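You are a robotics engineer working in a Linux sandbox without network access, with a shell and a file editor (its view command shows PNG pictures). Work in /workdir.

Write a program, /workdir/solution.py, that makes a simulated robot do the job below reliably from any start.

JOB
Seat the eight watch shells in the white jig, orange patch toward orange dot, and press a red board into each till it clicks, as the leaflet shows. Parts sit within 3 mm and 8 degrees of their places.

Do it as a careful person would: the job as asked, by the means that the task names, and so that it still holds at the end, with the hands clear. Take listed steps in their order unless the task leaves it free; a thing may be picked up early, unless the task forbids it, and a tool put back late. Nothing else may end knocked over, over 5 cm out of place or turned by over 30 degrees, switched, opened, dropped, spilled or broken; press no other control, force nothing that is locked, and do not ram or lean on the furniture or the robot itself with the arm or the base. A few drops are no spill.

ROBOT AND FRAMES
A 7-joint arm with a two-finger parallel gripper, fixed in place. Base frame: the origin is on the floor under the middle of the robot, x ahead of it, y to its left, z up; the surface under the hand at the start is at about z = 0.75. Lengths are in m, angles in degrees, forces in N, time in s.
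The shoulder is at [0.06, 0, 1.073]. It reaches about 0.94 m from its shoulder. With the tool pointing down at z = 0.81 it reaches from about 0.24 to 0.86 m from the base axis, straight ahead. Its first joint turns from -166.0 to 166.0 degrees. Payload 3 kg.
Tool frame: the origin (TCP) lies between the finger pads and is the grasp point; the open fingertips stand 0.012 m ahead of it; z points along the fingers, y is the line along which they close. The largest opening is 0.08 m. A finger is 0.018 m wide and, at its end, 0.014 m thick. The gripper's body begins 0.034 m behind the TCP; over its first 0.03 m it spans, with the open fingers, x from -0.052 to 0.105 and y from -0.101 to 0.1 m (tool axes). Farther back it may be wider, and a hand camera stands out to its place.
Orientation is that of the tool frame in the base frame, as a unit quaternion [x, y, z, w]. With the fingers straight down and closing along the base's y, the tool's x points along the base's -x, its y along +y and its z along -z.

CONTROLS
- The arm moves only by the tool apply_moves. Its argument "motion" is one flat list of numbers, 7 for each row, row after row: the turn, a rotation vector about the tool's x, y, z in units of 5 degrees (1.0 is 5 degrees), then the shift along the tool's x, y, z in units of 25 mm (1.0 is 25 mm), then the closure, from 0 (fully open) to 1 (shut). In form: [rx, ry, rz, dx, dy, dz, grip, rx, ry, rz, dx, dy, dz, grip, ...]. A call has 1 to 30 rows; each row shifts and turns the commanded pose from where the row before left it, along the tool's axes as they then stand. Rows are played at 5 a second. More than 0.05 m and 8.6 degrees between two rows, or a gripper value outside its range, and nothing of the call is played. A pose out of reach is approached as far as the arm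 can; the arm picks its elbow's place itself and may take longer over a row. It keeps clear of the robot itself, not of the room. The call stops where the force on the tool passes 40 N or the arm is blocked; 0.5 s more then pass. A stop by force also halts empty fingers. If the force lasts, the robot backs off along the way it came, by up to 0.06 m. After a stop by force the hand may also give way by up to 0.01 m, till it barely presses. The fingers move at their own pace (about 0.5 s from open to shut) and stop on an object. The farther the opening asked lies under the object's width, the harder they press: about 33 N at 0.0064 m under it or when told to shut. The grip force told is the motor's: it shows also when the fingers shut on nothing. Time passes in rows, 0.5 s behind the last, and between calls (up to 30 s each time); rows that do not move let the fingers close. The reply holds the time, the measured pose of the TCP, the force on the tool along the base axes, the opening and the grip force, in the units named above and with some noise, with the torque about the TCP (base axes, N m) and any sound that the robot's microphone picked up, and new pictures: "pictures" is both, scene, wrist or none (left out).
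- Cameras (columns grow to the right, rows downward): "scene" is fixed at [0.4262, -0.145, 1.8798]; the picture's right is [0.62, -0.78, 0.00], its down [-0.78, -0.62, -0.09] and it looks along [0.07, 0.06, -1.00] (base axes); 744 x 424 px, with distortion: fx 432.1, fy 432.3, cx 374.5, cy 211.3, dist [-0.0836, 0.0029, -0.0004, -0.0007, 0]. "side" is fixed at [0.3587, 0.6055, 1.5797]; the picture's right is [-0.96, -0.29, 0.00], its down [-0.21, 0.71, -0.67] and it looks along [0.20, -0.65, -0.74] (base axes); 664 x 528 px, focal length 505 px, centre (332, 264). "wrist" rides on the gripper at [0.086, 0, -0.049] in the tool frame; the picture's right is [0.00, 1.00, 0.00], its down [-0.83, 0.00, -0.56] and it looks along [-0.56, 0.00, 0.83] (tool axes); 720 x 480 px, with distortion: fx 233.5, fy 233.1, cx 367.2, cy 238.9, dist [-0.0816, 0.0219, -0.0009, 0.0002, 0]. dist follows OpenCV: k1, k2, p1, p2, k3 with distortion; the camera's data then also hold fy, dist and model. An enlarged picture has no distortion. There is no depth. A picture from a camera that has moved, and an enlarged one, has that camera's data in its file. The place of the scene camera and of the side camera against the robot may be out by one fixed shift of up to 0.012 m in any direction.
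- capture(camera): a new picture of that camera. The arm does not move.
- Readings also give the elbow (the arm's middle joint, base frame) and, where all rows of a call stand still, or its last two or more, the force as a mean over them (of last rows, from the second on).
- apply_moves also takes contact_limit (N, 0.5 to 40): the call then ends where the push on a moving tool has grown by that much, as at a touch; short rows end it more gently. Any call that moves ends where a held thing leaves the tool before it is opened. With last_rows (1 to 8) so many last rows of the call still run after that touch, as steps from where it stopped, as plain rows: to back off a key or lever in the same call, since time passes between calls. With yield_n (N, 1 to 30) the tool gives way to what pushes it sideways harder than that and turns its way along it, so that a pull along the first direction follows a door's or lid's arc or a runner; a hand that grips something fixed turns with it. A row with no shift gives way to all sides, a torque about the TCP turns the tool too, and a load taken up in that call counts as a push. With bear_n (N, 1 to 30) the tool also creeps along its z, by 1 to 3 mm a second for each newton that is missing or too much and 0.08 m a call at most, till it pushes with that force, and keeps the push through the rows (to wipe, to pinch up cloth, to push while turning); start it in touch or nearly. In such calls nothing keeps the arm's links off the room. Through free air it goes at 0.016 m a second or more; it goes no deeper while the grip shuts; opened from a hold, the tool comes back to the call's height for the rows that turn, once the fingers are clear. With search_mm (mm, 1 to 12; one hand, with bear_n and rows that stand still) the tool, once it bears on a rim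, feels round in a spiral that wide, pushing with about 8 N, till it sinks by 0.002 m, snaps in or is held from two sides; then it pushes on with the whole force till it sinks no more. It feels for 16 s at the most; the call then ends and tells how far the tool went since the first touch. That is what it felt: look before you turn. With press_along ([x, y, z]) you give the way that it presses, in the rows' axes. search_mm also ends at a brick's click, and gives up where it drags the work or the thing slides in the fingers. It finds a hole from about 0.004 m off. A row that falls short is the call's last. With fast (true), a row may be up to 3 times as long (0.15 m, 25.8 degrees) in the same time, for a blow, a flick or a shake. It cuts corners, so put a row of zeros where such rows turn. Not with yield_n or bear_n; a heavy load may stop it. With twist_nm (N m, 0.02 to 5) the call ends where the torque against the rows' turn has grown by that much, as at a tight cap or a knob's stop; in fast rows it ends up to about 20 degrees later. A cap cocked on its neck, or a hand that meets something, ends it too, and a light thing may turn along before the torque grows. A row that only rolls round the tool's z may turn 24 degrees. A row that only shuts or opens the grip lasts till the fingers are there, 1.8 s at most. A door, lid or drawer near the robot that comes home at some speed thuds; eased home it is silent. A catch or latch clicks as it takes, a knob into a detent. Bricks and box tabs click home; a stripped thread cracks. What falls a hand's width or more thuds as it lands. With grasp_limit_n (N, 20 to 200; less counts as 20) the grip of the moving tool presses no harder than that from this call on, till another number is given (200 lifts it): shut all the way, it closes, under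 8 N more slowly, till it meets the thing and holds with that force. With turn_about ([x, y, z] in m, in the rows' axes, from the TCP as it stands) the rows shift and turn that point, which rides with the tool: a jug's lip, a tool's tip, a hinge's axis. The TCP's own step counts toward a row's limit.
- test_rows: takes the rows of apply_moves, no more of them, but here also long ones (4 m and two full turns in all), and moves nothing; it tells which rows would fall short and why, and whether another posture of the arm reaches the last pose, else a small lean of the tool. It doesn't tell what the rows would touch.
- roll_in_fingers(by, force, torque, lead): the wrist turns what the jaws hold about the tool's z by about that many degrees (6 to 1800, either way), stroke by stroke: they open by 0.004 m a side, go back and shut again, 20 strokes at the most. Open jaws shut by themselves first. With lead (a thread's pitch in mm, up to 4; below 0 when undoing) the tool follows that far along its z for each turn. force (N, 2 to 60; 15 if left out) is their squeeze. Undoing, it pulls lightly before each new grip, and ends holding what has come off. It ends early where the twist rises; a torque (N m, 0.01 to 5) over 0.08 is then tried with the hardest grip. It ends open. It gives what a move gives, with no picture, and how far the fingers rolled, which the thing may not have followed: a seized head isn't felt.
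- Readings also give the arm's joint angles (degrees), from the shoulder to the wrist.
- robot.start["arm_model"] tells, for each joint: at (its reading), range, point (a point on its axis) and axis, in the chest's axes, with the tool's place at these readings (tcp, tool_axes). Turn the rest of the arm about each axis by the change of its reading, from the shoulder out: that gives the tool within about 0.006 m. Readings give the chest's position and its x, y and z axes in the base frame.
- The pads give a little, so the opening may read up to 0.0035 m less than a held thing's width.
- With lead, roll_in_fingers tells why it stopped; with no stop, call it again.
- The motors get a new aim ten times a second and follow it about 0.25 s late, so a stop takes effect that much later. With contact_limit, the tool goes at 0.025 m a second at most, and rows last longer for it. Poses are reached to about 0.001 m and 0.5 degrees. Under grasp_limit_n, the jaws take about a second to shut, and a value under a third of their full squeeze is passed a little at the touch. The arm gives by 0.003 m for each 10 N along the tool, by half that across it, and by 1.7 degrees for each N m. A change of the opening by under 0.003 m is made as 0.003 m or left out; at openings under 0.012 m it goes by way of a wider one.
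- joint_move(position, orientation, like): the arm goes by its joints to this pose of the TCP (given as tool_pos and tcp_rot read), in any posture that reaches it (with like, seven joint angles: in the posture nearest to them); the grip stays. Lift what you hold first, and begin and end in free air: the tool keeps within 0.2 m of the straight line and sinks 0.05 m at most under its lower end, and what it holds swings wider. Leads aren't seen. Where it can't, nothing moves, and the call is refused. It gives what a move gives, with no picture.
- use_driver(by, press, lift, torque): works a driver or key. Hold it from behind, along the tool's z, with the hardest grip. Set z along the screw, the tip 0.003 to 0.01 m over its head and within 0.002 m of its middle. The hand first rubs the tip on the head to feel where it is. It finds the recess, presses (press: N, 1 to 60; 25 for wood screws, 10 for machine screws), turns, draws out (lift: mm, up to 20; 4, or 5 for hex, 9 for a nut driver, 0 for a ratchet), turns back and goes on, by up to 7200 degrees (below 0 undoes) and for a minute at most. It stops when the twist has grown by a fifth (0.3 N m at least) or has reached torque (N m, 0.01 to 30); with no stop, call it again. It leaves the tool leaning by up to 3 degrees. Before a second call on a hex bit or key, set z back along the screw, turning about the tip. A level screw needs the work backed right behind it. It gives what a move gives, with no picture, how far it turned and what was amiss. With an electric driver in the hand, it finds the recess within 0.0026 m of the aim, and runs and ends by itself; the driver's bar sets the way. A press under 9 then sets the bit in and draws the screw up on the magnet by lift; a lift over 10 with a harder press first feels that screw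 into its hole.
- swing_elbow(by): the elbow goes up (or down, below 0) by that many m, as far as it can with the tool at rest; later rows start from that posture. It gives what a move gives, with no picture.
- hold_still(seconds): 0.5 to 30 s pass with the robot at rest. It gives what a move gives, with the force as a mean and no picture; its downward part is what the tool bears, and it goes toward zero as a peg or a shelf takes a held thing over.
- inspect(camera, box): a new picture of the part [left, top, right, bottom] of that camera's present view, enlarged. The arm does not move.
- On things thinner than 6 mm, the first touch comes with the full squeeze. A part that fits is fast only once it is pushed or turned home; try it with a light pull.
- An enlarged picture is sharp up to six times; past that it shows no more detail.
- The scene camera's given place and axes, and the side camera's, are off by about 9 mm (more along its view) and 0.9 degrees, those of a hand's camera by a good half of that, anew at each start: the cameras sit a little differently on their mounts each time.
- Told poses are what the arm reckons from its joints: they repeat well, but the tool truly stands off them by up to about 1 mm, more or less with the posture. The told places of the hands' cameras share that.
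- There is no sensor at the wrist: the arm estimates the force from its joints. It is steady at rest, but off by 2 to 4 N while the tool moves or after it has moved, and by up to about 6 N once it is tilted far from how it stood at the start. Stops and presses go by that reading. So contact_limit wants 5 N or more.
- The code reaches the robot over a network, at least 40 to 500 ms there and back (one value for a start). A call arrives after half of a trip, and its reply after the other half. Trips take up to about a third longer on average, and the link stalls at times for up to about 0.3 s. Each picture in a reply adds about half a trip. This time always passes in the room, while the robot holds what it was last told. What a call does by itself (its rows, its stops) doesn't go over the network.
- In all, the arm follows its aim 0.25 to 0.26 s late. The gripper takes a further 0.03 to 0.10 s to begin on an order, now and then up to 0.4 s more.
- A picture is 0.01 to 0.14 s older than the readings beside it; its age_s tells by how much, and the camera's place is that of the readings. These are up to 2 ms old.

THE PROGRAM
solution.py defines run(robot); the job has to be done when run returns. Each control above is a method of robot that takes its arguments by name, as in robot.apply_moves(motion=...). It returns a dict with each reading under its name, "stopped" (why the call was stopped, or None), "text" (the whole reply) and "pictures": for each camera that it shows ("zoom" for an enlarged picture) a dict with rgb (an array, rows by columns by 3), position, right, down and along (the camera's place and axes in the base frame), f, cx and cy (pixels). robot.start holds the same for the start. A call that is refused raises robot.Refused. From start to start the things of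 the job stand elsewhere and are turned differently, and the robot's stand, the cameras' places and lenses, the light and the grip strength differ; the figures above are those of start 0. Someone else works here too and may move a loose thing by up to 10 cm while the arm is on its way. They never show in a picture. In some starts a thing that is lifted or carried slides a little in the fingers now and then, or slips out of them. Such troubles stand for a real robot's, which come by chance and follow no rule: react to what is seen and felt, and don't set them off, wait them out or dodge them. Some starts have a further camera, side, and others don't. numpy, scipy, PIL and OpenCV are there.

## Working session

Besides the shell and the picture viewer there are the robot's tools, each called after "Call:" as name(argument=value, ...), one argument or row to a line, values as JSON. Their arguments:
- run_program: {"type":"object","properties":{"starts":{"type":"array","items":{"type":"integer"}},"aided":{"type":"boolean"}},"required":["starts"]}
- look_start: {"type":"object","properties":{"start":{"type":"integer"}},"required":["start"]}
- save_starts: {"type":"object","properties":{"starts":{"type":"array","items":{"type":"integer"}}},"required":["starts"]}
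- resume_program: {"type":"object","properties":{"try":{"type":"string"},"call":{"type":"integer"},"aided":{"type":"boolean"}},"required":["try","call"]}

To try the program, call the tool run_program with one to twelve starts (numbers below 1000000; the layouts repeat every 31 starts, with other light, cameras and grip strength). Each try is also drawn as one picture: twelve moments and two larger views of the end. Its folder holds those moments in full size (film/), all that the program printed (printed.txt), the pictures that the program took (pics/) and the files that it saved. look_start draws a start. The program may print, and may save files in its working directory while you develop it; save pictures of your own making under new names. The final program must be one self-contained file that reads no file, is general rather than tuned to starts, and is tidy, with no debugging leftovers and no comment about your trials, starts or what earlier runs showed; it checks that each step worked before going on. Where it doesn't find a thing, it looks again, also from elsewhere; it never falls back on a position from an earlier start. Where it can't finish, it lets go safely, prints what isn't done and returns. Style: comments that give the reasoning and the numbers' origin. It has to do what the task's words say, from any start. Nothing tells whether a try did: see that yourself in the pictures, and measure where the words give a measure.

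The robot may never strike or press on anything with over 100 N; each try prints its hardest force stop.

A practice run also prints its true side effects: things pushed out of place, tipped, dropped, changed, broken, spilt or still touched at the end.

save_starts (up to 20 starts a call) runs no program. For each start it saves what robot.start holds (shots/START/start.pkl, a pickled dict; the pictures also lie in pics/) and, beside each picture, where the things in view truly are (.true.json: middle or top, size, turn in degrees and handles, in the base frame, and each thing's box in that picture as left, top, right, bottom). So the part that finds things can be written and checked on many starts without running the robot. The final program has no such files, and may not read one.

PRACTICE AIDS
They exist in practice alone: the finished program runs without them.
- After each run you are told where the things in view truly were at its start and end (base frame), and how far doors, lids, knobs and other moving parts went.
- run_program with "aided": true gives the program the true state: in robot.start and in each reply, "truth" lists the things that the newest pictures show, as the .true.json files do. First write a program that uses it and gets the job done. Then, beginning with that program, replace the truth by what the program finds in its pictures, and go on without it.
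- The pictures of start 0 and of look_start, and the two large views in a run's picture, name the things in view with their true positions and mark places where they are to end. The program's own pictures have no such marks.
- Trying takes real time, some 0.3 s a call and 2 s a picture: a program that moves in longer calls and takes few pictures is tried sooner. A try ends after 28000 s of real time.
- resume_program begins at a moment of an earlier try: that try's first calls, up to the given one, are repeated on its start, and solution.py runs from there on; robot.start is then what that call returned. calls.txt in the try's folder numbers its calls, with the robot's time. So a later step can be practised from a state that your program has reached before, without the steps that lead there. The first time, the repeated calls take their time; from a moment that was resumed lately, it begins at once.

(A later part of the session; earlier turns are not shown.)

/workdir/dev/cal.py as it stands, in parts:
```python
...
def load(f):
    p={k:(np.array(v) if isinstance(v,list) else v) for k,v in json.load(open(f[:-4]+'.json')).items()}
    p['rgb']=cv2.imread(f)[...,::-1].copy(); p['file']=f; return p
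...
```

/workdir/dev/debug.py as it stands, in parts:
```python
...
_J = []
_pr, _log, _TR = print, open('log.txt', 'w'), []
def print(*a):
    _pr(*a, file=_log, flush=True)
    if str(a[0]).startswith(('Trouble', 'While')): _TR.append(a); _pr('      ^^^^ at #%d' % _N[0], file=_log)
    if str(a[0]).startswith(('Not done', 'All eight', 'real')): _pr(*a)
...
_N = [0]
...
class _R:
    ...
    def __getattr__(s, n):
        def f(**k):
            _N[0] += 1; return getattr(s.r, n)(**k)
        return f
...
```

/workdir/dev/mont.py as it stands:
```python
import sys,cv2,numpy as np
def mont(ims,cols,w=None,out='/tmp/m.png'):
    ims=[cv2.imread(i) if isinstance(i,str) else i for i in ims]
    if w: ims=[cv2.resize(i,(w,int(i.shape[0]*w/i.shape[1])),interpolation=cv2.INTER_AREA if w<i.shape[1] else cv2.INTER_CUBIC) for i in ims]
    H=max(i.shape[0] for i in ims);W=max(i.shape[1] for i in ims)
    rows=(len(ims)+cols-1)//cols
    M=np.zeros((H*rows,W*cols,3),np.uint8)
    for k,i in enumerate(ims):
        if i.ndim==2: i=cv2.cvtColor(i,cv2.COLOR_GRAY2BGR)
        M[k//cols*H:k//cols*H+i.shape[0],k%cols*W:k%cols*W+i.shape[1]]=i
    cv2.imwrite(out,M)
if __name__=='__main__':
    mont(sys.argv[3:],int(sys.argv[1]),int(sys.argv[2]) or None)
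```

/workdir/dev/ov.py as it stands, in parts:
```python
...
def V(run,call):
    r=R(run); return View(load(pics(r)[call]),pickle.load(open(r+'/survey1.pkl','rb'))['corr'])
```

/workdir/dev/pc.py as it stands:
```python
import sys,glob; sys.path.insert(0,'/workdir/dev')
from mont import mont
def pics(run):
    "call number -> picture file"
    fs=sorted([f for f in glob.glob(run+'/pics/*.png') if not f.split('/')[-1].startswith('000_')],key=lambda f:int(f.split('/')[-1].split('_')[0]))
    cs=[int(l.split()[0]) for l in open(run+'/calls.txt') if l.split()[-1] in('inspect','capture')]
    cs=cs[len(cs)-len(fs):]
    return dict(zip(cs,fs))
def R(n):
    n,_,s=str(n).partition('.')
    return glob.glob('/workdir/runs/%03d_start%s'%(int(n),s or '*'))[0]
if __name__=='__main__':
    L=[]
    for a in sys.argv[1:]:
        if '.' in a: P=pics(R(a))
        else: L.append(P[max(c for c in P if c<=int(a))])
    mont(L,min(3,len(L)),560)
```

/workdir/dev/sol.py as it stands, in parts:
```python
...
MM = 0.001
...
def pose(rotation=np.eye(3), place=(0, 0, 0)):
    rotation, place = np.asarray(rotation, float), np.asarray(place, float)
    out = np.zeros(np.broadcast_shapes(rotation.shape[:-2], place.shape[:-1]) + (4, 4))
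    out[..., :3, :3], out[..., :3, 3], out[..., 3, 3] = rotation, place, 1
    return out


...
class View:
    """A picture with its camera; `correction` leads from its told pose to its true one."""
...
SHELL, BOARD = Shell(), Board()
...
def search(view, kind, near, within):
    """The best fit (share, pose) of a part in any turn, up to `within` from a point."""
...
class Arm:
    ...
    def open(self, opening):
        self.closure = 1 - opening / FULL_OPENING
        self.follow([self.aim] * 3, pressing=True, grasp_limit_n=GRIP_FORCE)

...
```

View /tmp/m.png

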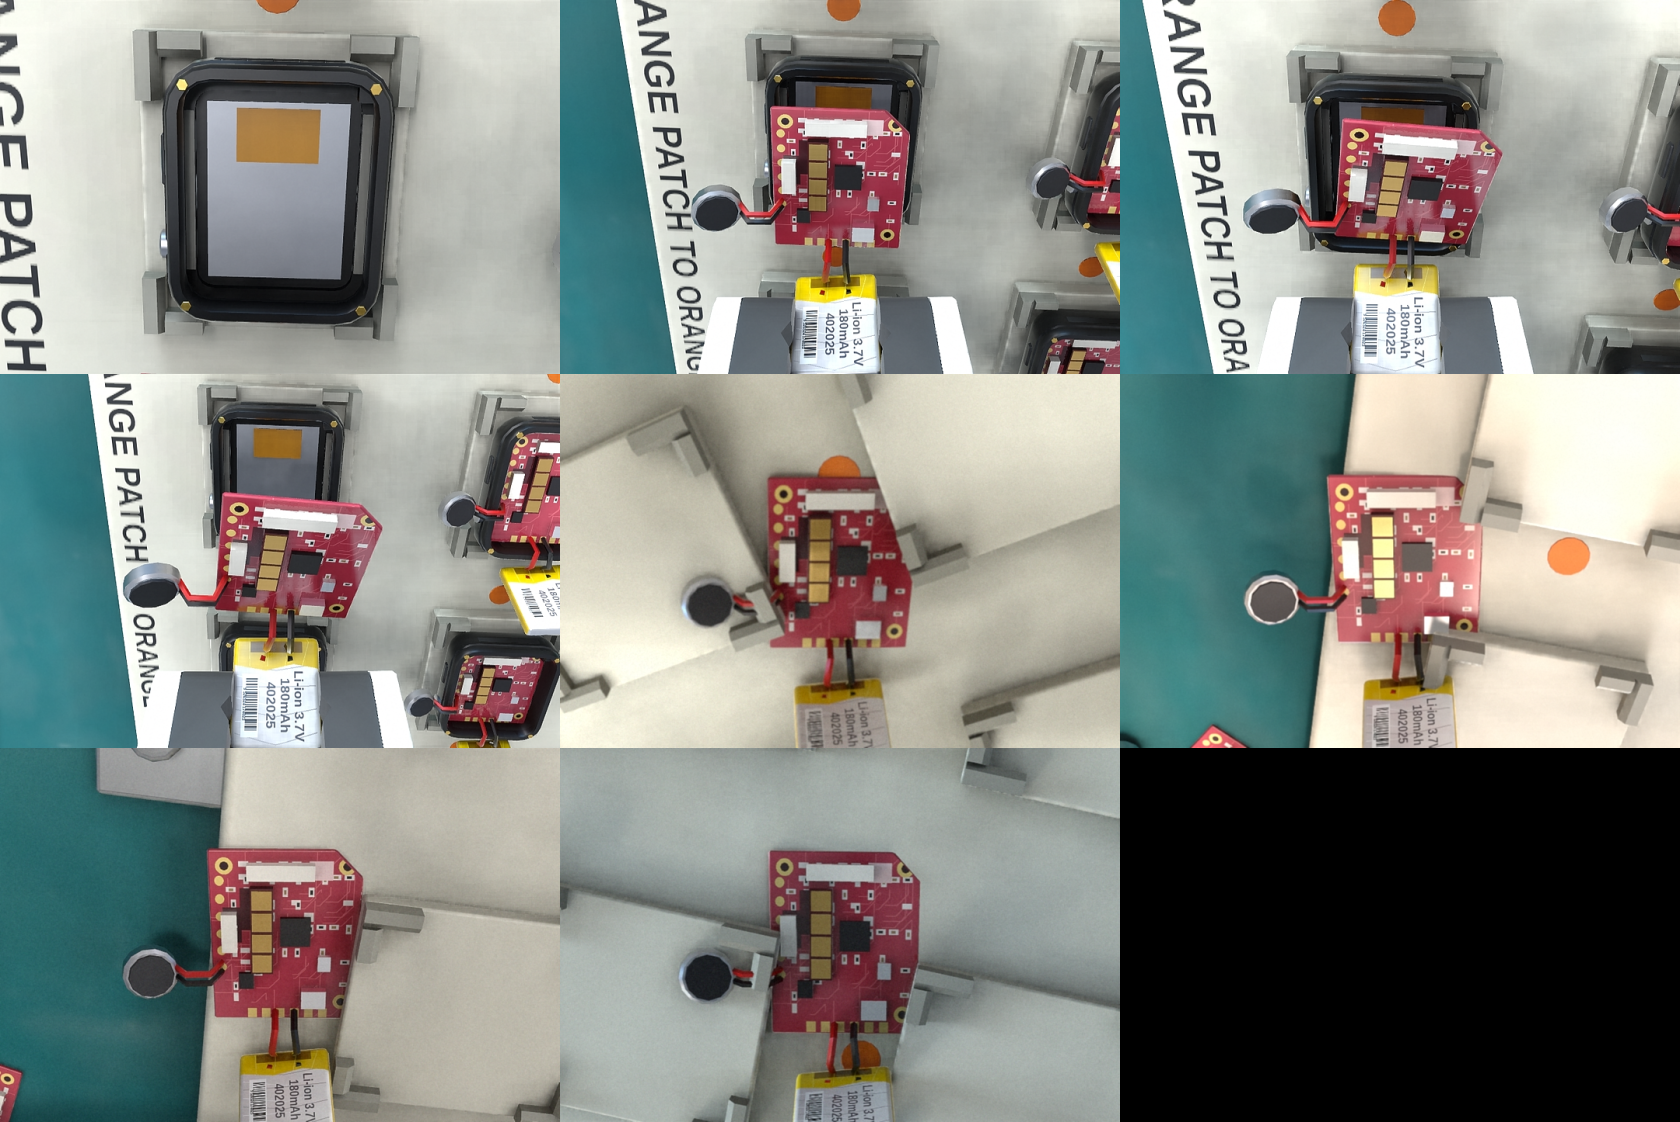

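```bash
cd /workdir && f(){ awk -v a=$2 -v b=$3 '{n=$2; sub("#","",n)} /^ *[0-9.]+ #/{p=(n+0>=a && n+0<=b)} p' runs/011_start$1/log.txt | grep -v '\^^^^' | sed 's/; the commanded pose is now the measured one//' | cut -c1-${4:-230}; }; f 0 60 72; echo; f 0 150 157; echo; f 0 650 656;  f 0 666 690; echo ==10; f 10 550 560; echo ==4; f 4 303 308; echo ==5; f 5 60 65;  python3 dev/pc.py 11.0 66 155 653 672 686 689 11.4 306 11.5 63 11.10 555
```

```text
  96.9 #61    look_at shell near [0.647 0.383 0.756]: [646.4 379.4 753.8] yaw -65.1 tilt 0.2 share 0.99
  99.6 #63    look_at shell near [0.679 0.315 0.756]: [679.7 313.3 753.8] yaw -54.0 tilt 0.2 share 1.00
 102.0 #65    look_at shell near [0.633 0.285 0.756]: [629.5 288.3 753.9] yaw 120.1 tilt 0.2 share 1.00
 102.0 #65    survey SURVEY blue ['[588.4 302.5 750. ] yaw 27.9 tilt 0.0', '[ 632.  -365.4  750. ] yaw 174.9 tilt 0.0'] leaflet [[0.82, 0.168, 0.75], [0.816, -0.262, 0.75]] parts Counter({'board': 8, 'shell': 8})
Trouble: row 1 steps farther than a row can; nothing moved.
While freeing the hand: the arm doesn't get to its place.
 114.2 #71 fill > ======== shell 0

 241.1 #152    look_again board: [710.5 153.1 751.3] yaw -90.3 tilt 0.2 share 0.74 | vs guess [ 0.  -0.1  1.2] yaw -0.3 tilt 0.4
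 241.1 #152    set_aside [710.5 153.1 751.3] yaw -90.3 tilt 0.2
Trouble: the arm doesn't get to its place.
 250.6 #157 fill > ======== shell 0

1015.9 #650 fill > ======== board 7
1020.9 #653    look_again board: [ 508.4 -196.1  762.6] yaw -50.1 tilt 34.9 share 0.84 | vs guess [ 0.5 -0.   0.3] yaw 0.0 tilt 0.0
1025.1 #655    feel left [-0.6 -0.9  1.8] F [-3.6, -2.9, 4.3] 
Trouble: the hand touched something on its way to the board.
1026.5 #656 fill > ======== board 7
1051.8 #668    look_at board near [ 0.516 -0.198  0.756]: [ 508.2 -195.7  762.6] yaw -50.1 tilt 34.8 share 0.84
1051.8 #668    survey SURVEY blue ['[588.5 301.1 750. ] yaw 28.3 tilt 0.0', '[ 632.2 -366.1  750. ] yaw 174.9 tilt 0.0'] leaflet [[0.819, 0.166, 0.75], [0.818, -0.264, 0.75]] parts Counter({'shell': 8, 'board': 8})
1059.7 #671    look_again board: [ 508.6 -195.8  762.2] yaw -50.2 tilt 34.7 share 0.85 | vs guess [ 0.4  0.1 -0.3] yaw -0.1 tilt 0.2
1064.1 #673    feel left [ 0.9 -0.7  1.3] F [-3.0, -1.4, 4.2] 
1066.9 #675    follow stopped=stopped in row 3: the held thing left the tool heard=None F [-1.6, -0.1, -0.5] at [0.5241, -0.2266, 0.7736] j [-16.3, 32.8, -16.0, 122.0, 52.4, 49.0, 6.6]
Trouble: stopped in row 3: the held thing left the tool.
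1068.3 #676 fill > ======== board 7
1096.4 #689    look_at board near [ 0.49  -0.21   0.756]: None share 0.38
1096.4 #689    survey SURVEY blue ['[588.5 303.7 750. ] yaw 28.2 tilt 0.0', '[ 632.7 -364.7  750. ] yaw 175.2 tilt 0.0'] leaflet [[0.817, 0.164, 0.75], [0.816, -0.266, 0.75]] parts Counter({'shell': 8, 'board': 7})
Trouble: no loose board is to be seen.
1098.3 #690 fill > ======== board 7
==10
 976.4 #551    look_at board near [0.722 0.12  0.756]: [726.3 121.9 749.8] yaw -166.1 tilt 0.5 share 0.89
 981.4 #553    look_at board near [ 0.836 -0.208  0.756]: [ 840.9 -201.7  753.1] yaw -79.0 tilt 8.6 share 0.84
 981.4 #553    survey SURVEY blue ['[604.1 488.  750.2] yaw 168.9 tilt 0.0', '[ 689.1 -205.5  750.2] yaw 6.1 tilt 0.0'] leaflet [[0.793, 0.356, 0.75], [0.803, -0.074, 0.75]] parts Counter({'shell': 8, 'board': 8})
Trouble: row 1 steps farther than a row can; nothing moved.
While freeing the hand: the arm doesn't get to its place.
 996.9 #559 fill > ======== board 5
==4
 542.5 #305    look_again shell: [520.3 276.2 754. ] yaw -79.7 tilt 0.3 share 0.99 | vs guess [ 0.1  0.4 -0. ] yaw 0.0 tilt 0.5
 547.1 #307    follow stopped=stopped in row 11: the force on the tool changed by as much as was asked; the commanded pose now lies on the row's line, as far along as the tool got heard=None F [-0.3, -0.1, 2.4] at [0.5213, 0.2766,
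 547.1 #307    feel left [1.  0.4 6.9] F [-0.3, -0.1, 2.4] stopped in row 11: the force on the tool changed by as much as was asked; the commanded pose now lies on the row's line, as far along as the tool got
Trouble: the hand touched something on its way to the shell.
 548.6 #308 fill > ======== shell 3
==5
 124.8 #62    look_again board: [ 619.4 -158.6  758.7] yaw -104.2 tilt 23.8 share 0.83 | vs guess [ 0.4 -0.4  0.1] yaw 0.1 tilt 0.1
 129.7 #64    feel left [ 0.8 -0.7  1.7] F [0.0, 0.6, 3.9] 
Trouble: the hand touched something on its way to the board.
 131.2 #65 fill > ======== shell 0
```

View /tmp/m.png

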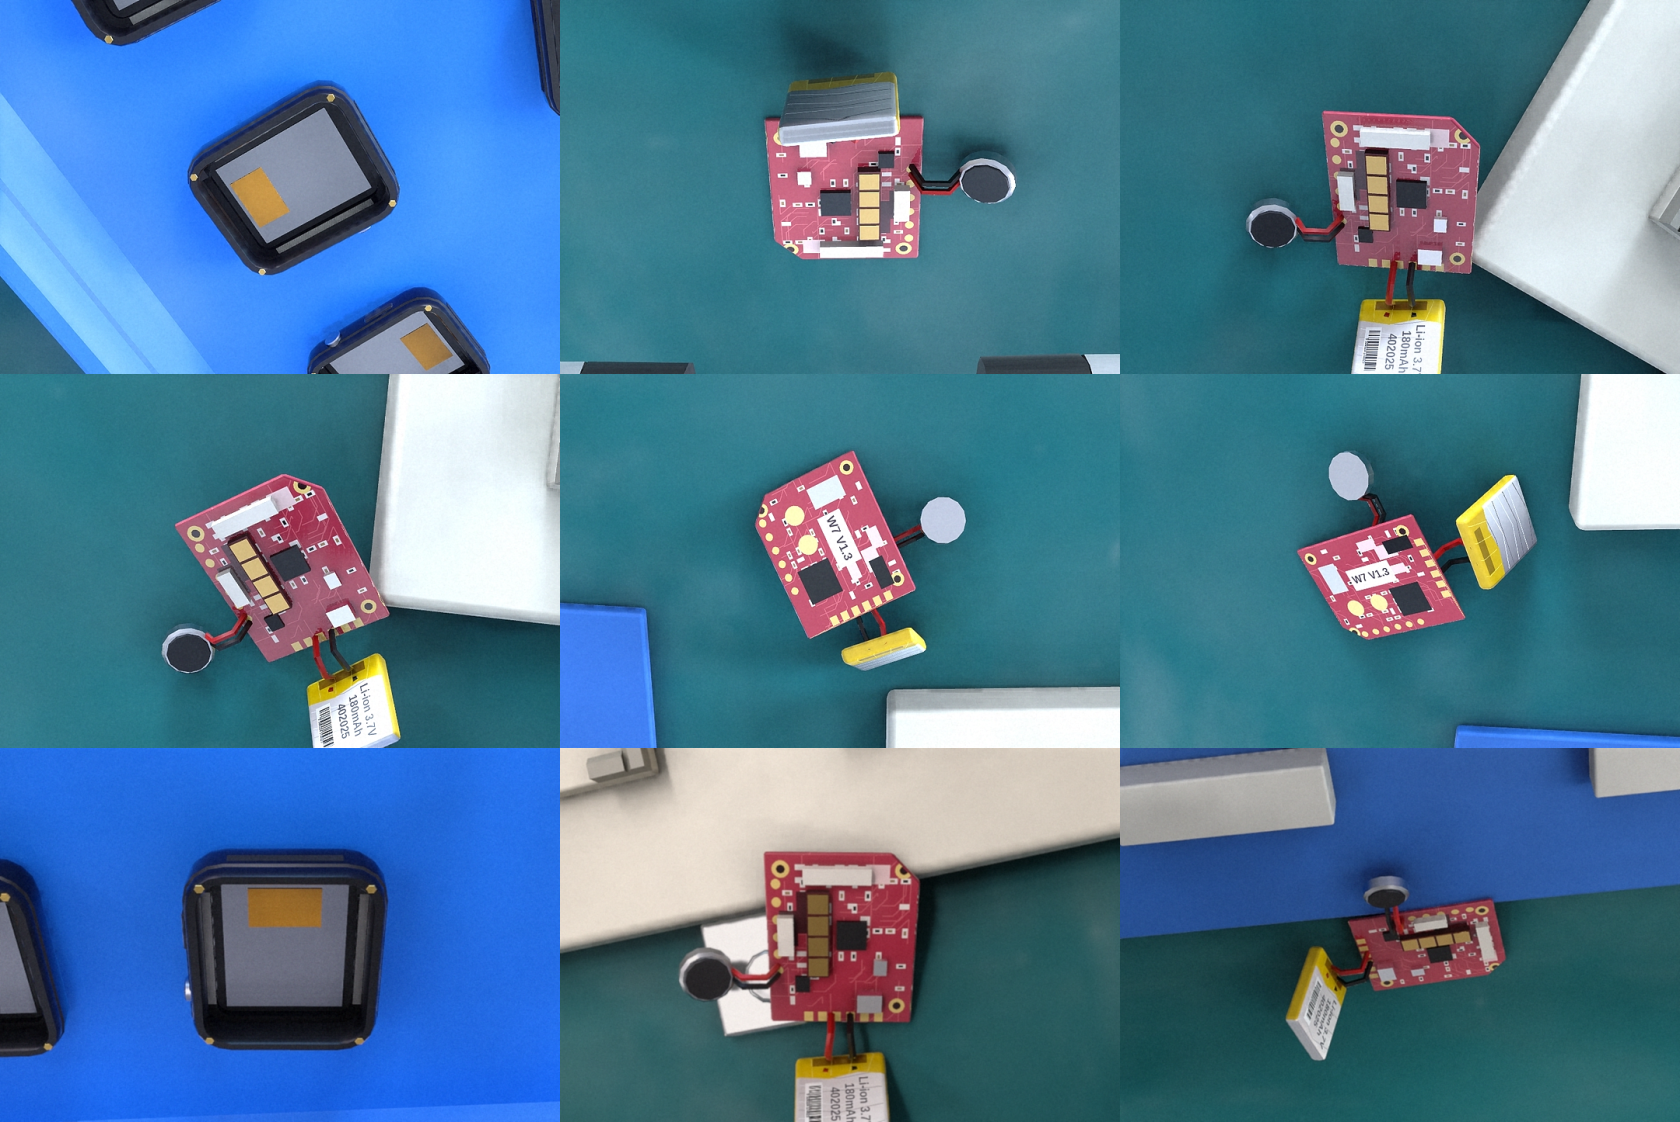

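```bash
cd /workdir && cat > dev/gs.py <<'EOF'
import re,sys,glob
for f in sorted(glob.glob('runs/%03d_*/log.txt'%int(sys.argv[1]))):
    L=open(f).read().split('\n'); out=[]
    for i,l in enumerate(L):
        if ' pick held' in l and 'look_again board' in L[i+1]:
            w=float(re.search(r' w ([\d.]+)',l)[1]); p=float(re.search(r'tilt ([\d.]+)',l)[1]); m=re.search(r'vs guess.*yaw (\S+) tilt (\S+)',L[i+1])
            j=max(k for k in range(i) if 'look_again board' in L[k]); t=re.search(r'tilt (\S+)',L[j])
            out.append('%s%.1f/p%d/t%d:%s'%('F' if w<8 else 'E',w,p,float(t[1]) if t else -1,'%d,%d'%(float(m[1]),float(m[2])) if m else 'None'))
    sn=[round(float(re.search(r'F \[\S+ \S+ (\S+)\]',l)[1])) for l in L if 'heard=snap' in l]
    print(f.split('/')[1],' '.join(out),'snapF',sn)
EOF
python3 dev/gs.py 11; grep -h -o 'heard=[a-z ,;]*F' runs/011*/log.txt | sort | uniq -c; sed -n '65,72p' runs/011_start0/calls.txt;  sed -n '152,158p' runs/011_start0/calls.txt; cat runs/011_start0/printed.txt | head -5
```

```text
011_start0 E16.4/p0/t5:None E16.4/p0/t0:0,0 E16.0/p0/t0:0,0 E16.4/p0/t14:0,0 E16.0/p6/t0:-3,0 E16.0/p6/t0:0,0 E16.0/p18/t15:-2,2 E16.0/p18/t28:-1,1 snapF [17, 18, 19, 18, 17, 14, 20]
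011_start10 E16.3/p0/t0:0,2 E16.3/p6/t21:-1,0 E16.3/p0/t0:0,0 E16.3/p0/t0:-1,1 E16.4/p0/t12:0,0 E16.3/p0/t16:-1,0 E16.3/p6/t0:-1,1 E15.9/p12/t0:0,2 E16.3/p12/t0:None E16.3/p0/t0:-1,1 E16.3/p12/t8:None E16.3/p0/t0:0,0 F2.9/p16/t0:-5,2 E16.3/p0/t0:-1,1 snapF [17, 17, 18, 12, 14, 11, 13, 20]
011_start11 F2.7/p26/t32:-5,2 E15.8/p0/t0:-4,1 E16.2/p0/t0:0,0 E16.2/p6/t0:0,0 E16.3/p0/t23:-1,1 E16.2/p12/t0:0,0 E16.2/p12/t11:0,0 F2.9/p13/t22:-5,3 E16.3/p0/t0:-1,1 E16.3/p0/t0:-3,9 snapF [15, 13, 19, 19, 13, 18, 17, 18]
011_start12  snapF []
011_start2  snapF []
011_start3 E16.3/p0/t0:0,1 snapF []
011_start4 E16.2/p6/t0:6,8 E16.2/p0/t0:0,1 E16.2/p12/t18:-1,0 E16.2/p0/t0:-1,1 E16.2/p6/t0:0,1 E16.2/p0/t0:0,0 E16.2/p0/t15:0,0 E15.9/p12/t3:0,2 E16.2/p6/t0:-1,1 E16.2/p12/t0:-1,0 E16.2/p6/t19:0,1 snapF [18, 19, 23, 18, 22, 19, 17, 17]
011_start5 E16.1/p18/t24:-1,1 E16.1/p30/t32:0,1 E16.3/p0/t0:0,0 E16.3/p0/t0:0,0 E16.3/p0/t12:-1,2 E16.3/p0/t16:-1,3 E16.0/p12/t0:0,3 E16.1/p12/t9:-1,0 E16.1/p18/t14:-7,0 E16.3/p30/t10:14,2 E16.3/p0/t0:0,0 snapF [18, 17, 15, 14, 18, 16, 19, 19]
011_start6 E16.2/p0/t1:-3,20 E16.4/p0/t0:-2,1 E16.4/p0/t0:0,2 E16.2/p12/t5:0,0 E16.0/p12/t0:0,0 E16.0/p18/t21:0,0 E16.0/p24/t0:0,1 E15.5/p0/t9:-34,15 E16.4/p0/t0:0,0 E15.5/p12/t0:None E16.4/p0/t0:0,1 snapF [20, 22, 17, 17, 19, 18, 20, 19]
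011_start7 E16.3/p0/t0:0,0 E16.3/p0/t3:0,1 E16.3/p0/t0:0,0 E16.0/p6/t0:0,0 E16.3/p12/t8:0,0 E15.9/p24/t1:0,0 E16.3/p0/t0:None E16.3/p0/t0:0,4 F2.6/p26/t0:-5,2 E16.3/p0/t0:-1,2 snapF [19, 18, 16, 14, 24, 16, 19, 21]
011_start8  snapF []
011_start9 E16.4/p0/t11:0,0 E16.1/p6/t0:0,0 E16.4/p6/t0:-7,0 E16.1/p6/t25:1,4 E16.1/p12/t0:1,4 E16.1/p12/t0:-1,1 E16.1/p0/t0:0,2 F2.8/p12/t0:-5,2 E16.4/p0/t0:-1,0 E16.1/p30/t22:-1,1 E16.4/p0/t0:-2,0 snapF [19, 15, 18, 19, 18, 18, 21, 14]
     63 heard=snap F
65 102.1 s inspect
66 105.1 s apply_moves
67 111.8 s apply_moves
68 112.6 s apply_moves
69 113.4 s apply_moves
70 114.2 s apply_moves
71 115.8 s apply_moves
72 122.4 s apply_moves
152 242.8 s apply_moves
153 247.6 s apply_moves
154 248.4 s apply_moves
155 249.2 s apply_moves
156 250.6 s apply_moves
157 252.0 s apply_moves
158 257.0 s apply_moves
Not done: board in nest 8
real 754 cpu 38 troubles 10
```

```bash
cd /workdir && grep -A1 ' pick held' runs/011_*/log.txt | grep -E 'board: None|yaw -34|tilt 20' | cut -c1-80; cat > /tmp/e3.py <<'EOF'
import sys,re; sys.path.insert(0,'/workdir/dev')
from ov import *
for f in sorted(glob.glob('runs/011_*/log.txt')):
    L=open(f).read().split('\n'); s=f.split('/')[1].split('start')[1]
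    st=pickle.load(open(f'shots/{s}/start.pkl','rb')); T0=pose(Rotation.from_quat(st['tcp_rot']).as_matrix(),st['tool_pos']); mount=inv(T0)@View(st['pictures']['wrist']).told
    for i,l in enumerate(L):
        if ' pick held' in l and 'look_again board: [' in L[i+1]:
            w=float(re.search(r' w ([\d.]+)',l)[1])
            if w>15.95: continue
            c=int(L[i+1].split()[1][1:]); v=V('11.'+s,c); p=np.array(re.search(r'\[(.*?)\]',L[i+1])[1].split(),float)*MM
            sh,T=search(v,BOARD,p,0.01); t=inv(T)@v.told@inv(mount)
            print(s,c,w,'share %.2f'%sh,'tool y',t[:3,1].round(3),'tcp',(t[:3,3]*1e3).round(1),'plane d %.1f'%(t[:3,1]@t[:3,3]*1e3))
EOF
python3 /tmp/e3.py
```

```text
runs/011_start0/log.txt- 226.0 #143    look_again board: None share 0.27 | vs gu
runs/011_start10/log.txt-1058.4 #586    look_again board: None share 0.40 | vs g
runs/011_start10/log.txt-1144.1 #634    look_again board: None share 0.25 | vs g
runs/011_start4/log.txt-1114.9 #665    look_again board: [ 424.2 -314.1  793.6] 
runs/011_start6/log.txt- 128.1 #76    look_again board: [642.1 -95.2 784.7] yaw 
runs/011_start6/log.txt- 967.1 #579    look_again board: [ 543.5 -137.9  791.3] 
runs/011_start6/log.txt-1047.5 #631    look_again board: None share 0.33 | vs gu
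runs/011_start7/log.txt- 963.9 #511    look_again board: None share 0.20 | vs gu
10 536 15.9 share 0.87 tool y [-0.007  0.999 -0.035] tcp [27.5  0.7 21.7] plane d -0.2Traceback (most recent call last):
  File "/tmp/e3.py", line 10, in <module>
    c=int(L[i+1].split()[1][1:]); v=V('11.'+s,c); p=np.array(re.search(r'\[(.*?)\]',L[i+1])[1].split(),float)*MM
                                    ~^^^^^^^^^^^
  File "/workdir/dev/ov.py", line 19, in V
    r=R(run); return View(load(pics(r)[call]),pickle.load(open(r+'/survey1.pkl','rb'))['corr'])
                               ~~~~~~~^^^^^^
KeyError: 682
```

```bash
cd /workdir && sed -i "s/return View(load(pics(r)\[call\])/P=pics(r); return View(load(P[max(c for c in P if c<=call)])/" dev/ov.py && python3 - <<'EOF'
s=open('dev/debug.py').read()
s=s.replace("_N[0] += 1; return getattr(s.r, n)(**k)","r = getattr(s.r, n)(**k); _N[0] += 1\n            _pr(_N[0], n, len(k.get('motion', [])) // 7, *[r.get(q) for q in ('tool_pos', 'tcp_rot', 'ft_force', 'gripper_width', 'gripper_force', 'joint angles', 'stopped')], file=_calls, flush=True)\n            return r")
s=s.replace("_pr, _log, _TR =","_calls = open('readings.txt', 'w')\n_pr, _log, _TR =")
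open('dev/debug.py','w').write(s)
EOF
python3 /tmp/e3.py; python3 dev/pc.py 11.0 138 143 11.10 586 634 11.6 76 579 626 631 11.7 511
```

```text
10 536 15.9 share 0.87 tool y [-0.007  0.999 -0.035] tcp [27.5  0.7 21.7] plane d -0.2
10 682 2.9 share 0.66 tool y [-0.966 -0.104  0.237] tcp [28.9  1.4 23.2] plane d -22.5
11 74 2.7 share 0.64 tool y [-0.966 -0.103  0.238] tcp [29.4  4.1 25.2] plane d -22.9
11 113 15.8 share 0.88 tool y [-0.073  0.997  0.001] tcp [25.3 -0.1 27.6] plane d -1.9
11 492 2.9 share 0.81 tool y [ 0.964  0.101 -0.247] tcp [29.  -0.4 24.2] plane d 21.9
4 572 15.9 share 0.85 tool y [-0.004  0.999 -0.038] tcp [28.8  0.5 22. ] plane d -0.4
6 579 15.5 share 0.77 tool y [-0.566  0.814  0.128] tcp [26.5 -0.9 18.6] plane d -13.4
7 480 15.9 share 0.81 tool y [-0.002  1.    -0.006] tcp [28.5 -0.  22.7] plane d -0.2
7 566 2.6 share 0.64 tool y [-0.964 -0.105  0.246] tcp [30.1  1.  25.8] plane d -22.8
9 499 2.8 share 0.80 tool y [ 0.964  0.097 -0.248] tcp [29.5  0.1 23.2] plane d 22.7
```

View /tmp/m.png

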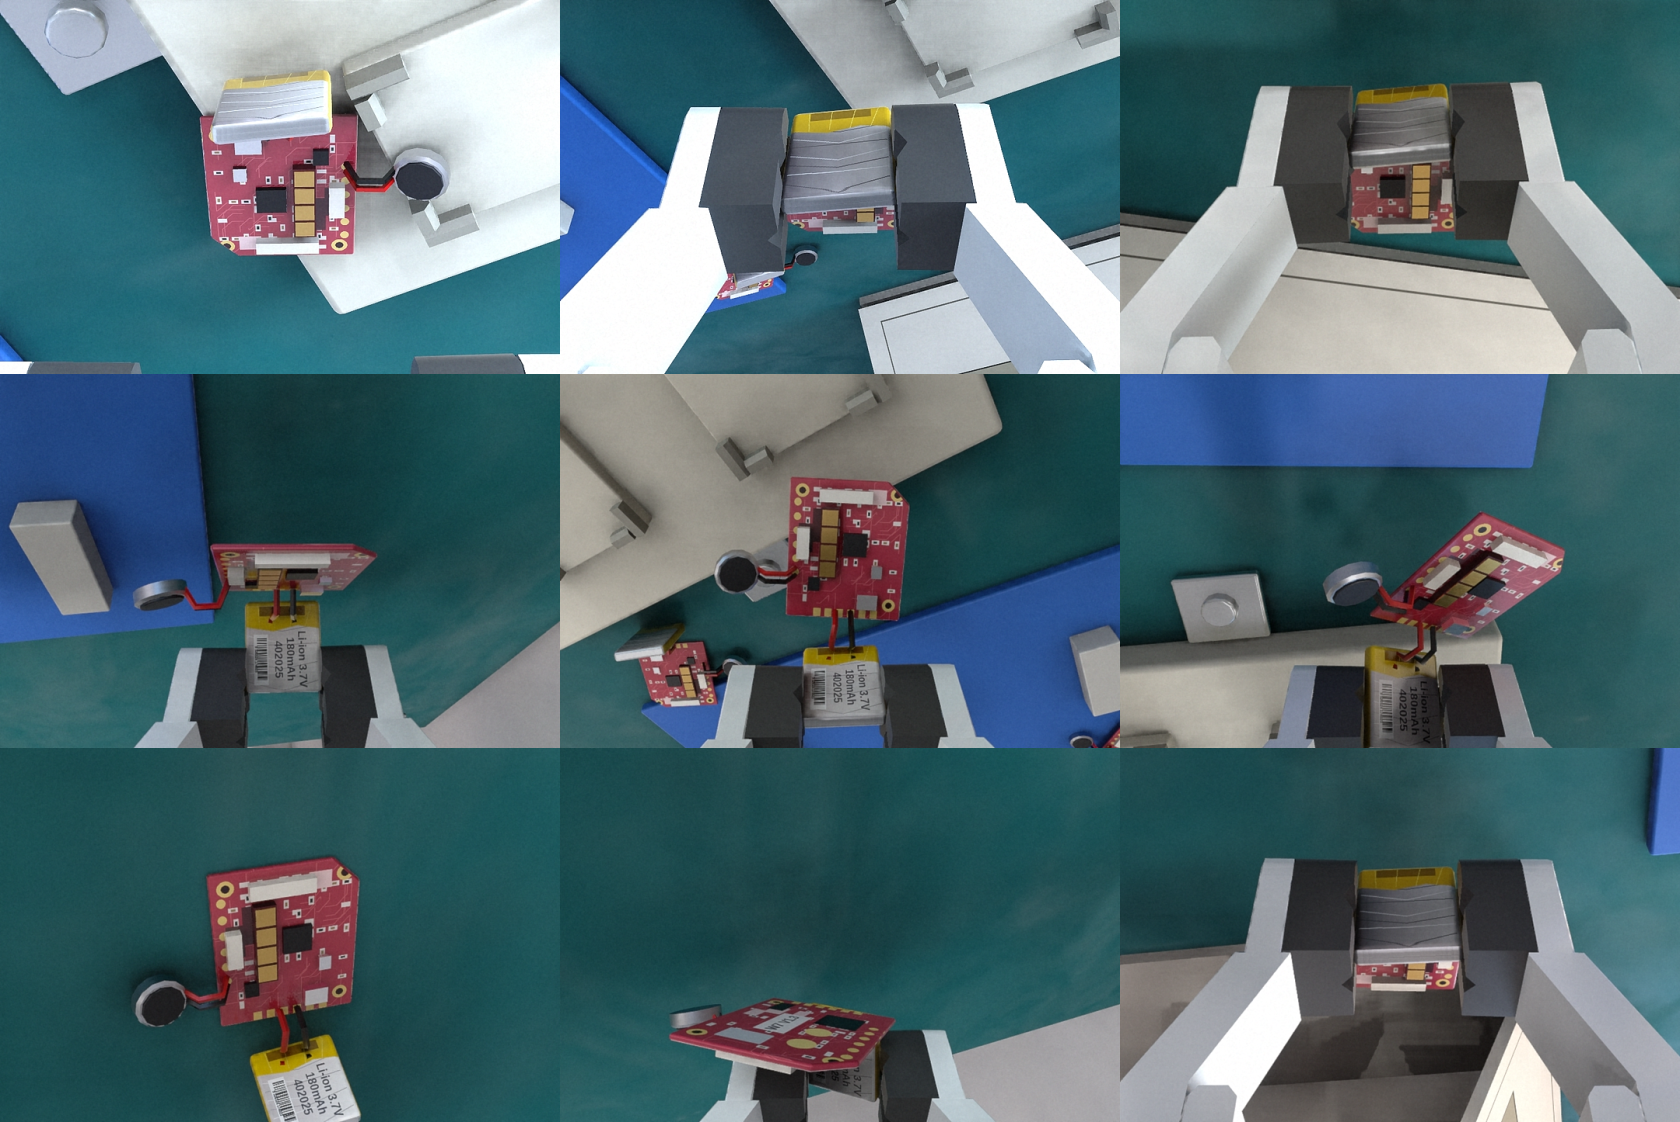

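```bash
cd /workdir && cat > solution.py <<'EOF'
def run(robot):
    print(robot.start["text"][:900])
EOF
```

```text
(no output)
```

Call:
resume_program(
  try="011_start0",
  call=67,
)

```text
start 0: the program ran to its end; ended at 112 s after 0 calls; force stops 0; side effects: none; picture: runs/012_start0/film.png
truly, at the start (base frame, m): bare watch shell middle [0.496, 0.304, 0.759], turned -56.0 degrees; bare watch shell middle [0.529, 0.237, 0.759], turned -63.0 degrees; bare watch shell middle [0.546, 0.329, 0.759], turned 106.0 degrees; bare watch shell middle [0.579, 0.263, 0.759], turned -66.0 degrees; bare watch shell middle [0.596, 0.354, 0.759], turned -74.0 degrees; bare watch shell middle [0.629, 0.288, 0.759], turned 120.0 degrees; bare watch shell middle [0.646, 0.379, 0.759], turned -65.0 degrees; bare watch shell middle [0.679, 0.313, 0.759], turned -54.0 degrees; red watch board middle [0.505, -0.211, 0.765], turned -50.0 degrees; red watch board middle [0.659, -0.528, 0.761], turned 76.0 degrees; red watch board middle [0.708, -0.456, 0.766], turned -17.0 degrees; red watch board middle [0.58, -0.423, 0.771], turned 114.0 degrees; red watch board middle [0.639, -0.185, 0.775], turned 157.0 degrees; red watch board middle [0.552, -0.523, 0.761], turned 18.0 degrees; red watch board middle [0.739, -0.09, 0.761], turned 39.0 degrees; red watch board middle [0.746, -0.268, 0.763], turned 145.0 degrees
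truly, at the end (base frame, m): bare watch shell middle [0.496, 0.304, 0.759], turned -56.0 degrees; bare watch shell middle [0.529, 0.237, 0.759], turned -63.0 degrees; bare watch shell middle [0.546, 0.329, 0.759], turned 106.0 degrees; bare watch shell middle [0.579, 0.263, 0.759], turned -66.0 degrees; bare watch shell middle [0.596, 0.354, 0.759], turned -74.0 degrees; bare watch shell middle [0.629, 0.288, 0.759], turned 120.0 degrees; bare watch shell middle [0.646, 0.379, 0.759], turned -65.0 degrees; bare watch shell middle [0.679, 0.313, 0.759], turned -54.0 degrees; red watch board middle [0.505, -0.211, 0.765], turned -50.0 degrees; red watch board middle [0.659, -0.528, 0.761], turned 76.0 degrees; red watch board middle [0.708, -0.456, 0.766], turned -17.0 degrees; red watch board middle [0.58, -0.423, 0.771], turned 114.0 degrees; red watch board middle [0.639, -0.185, 0.775], turned 157.0 degrees; red watch board middle [0.552, -0.523, 0.761], turned 18.0 degrees; red watch board middle [0.739, -0.09, 0.761], turned 39.0 degrees; red watch board middle [0.746, -0.268, 0.763], turned 145.0 degrees
time_s: 111.8
tool_pos: [0.6298, -0.149, 0.8378]
tcp_rot: [0.982, -0.085, 0.171, 0.013]
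ft_force: [-0.7, -1.3, 0.6]
moment: [0.15, 0.06, -0.01]
gripper_width: 0.026
gripper_force: 0.0
joint angles: [51.1, 53.8, -64.2, 123.2, 89.6, 40.2, 118.6]
elbow: [0.2911, 0.1679, 1.2311]
out of reach, approached as far as the arm can: row 30 (row 30: joint 7 at its end (1 is at the shoulder); short by 0.021 m and 7.0 degrees)
joints allow a turn about the tool's z of: [0.0, -330.0]
chest position: [0.0001, 0.0, 1.0731]
chest axes: [[1.0, 0.0001, 0.0], [-0.0001, 1.0, 0.0], [0.0, 0.0, 1.0]]
```

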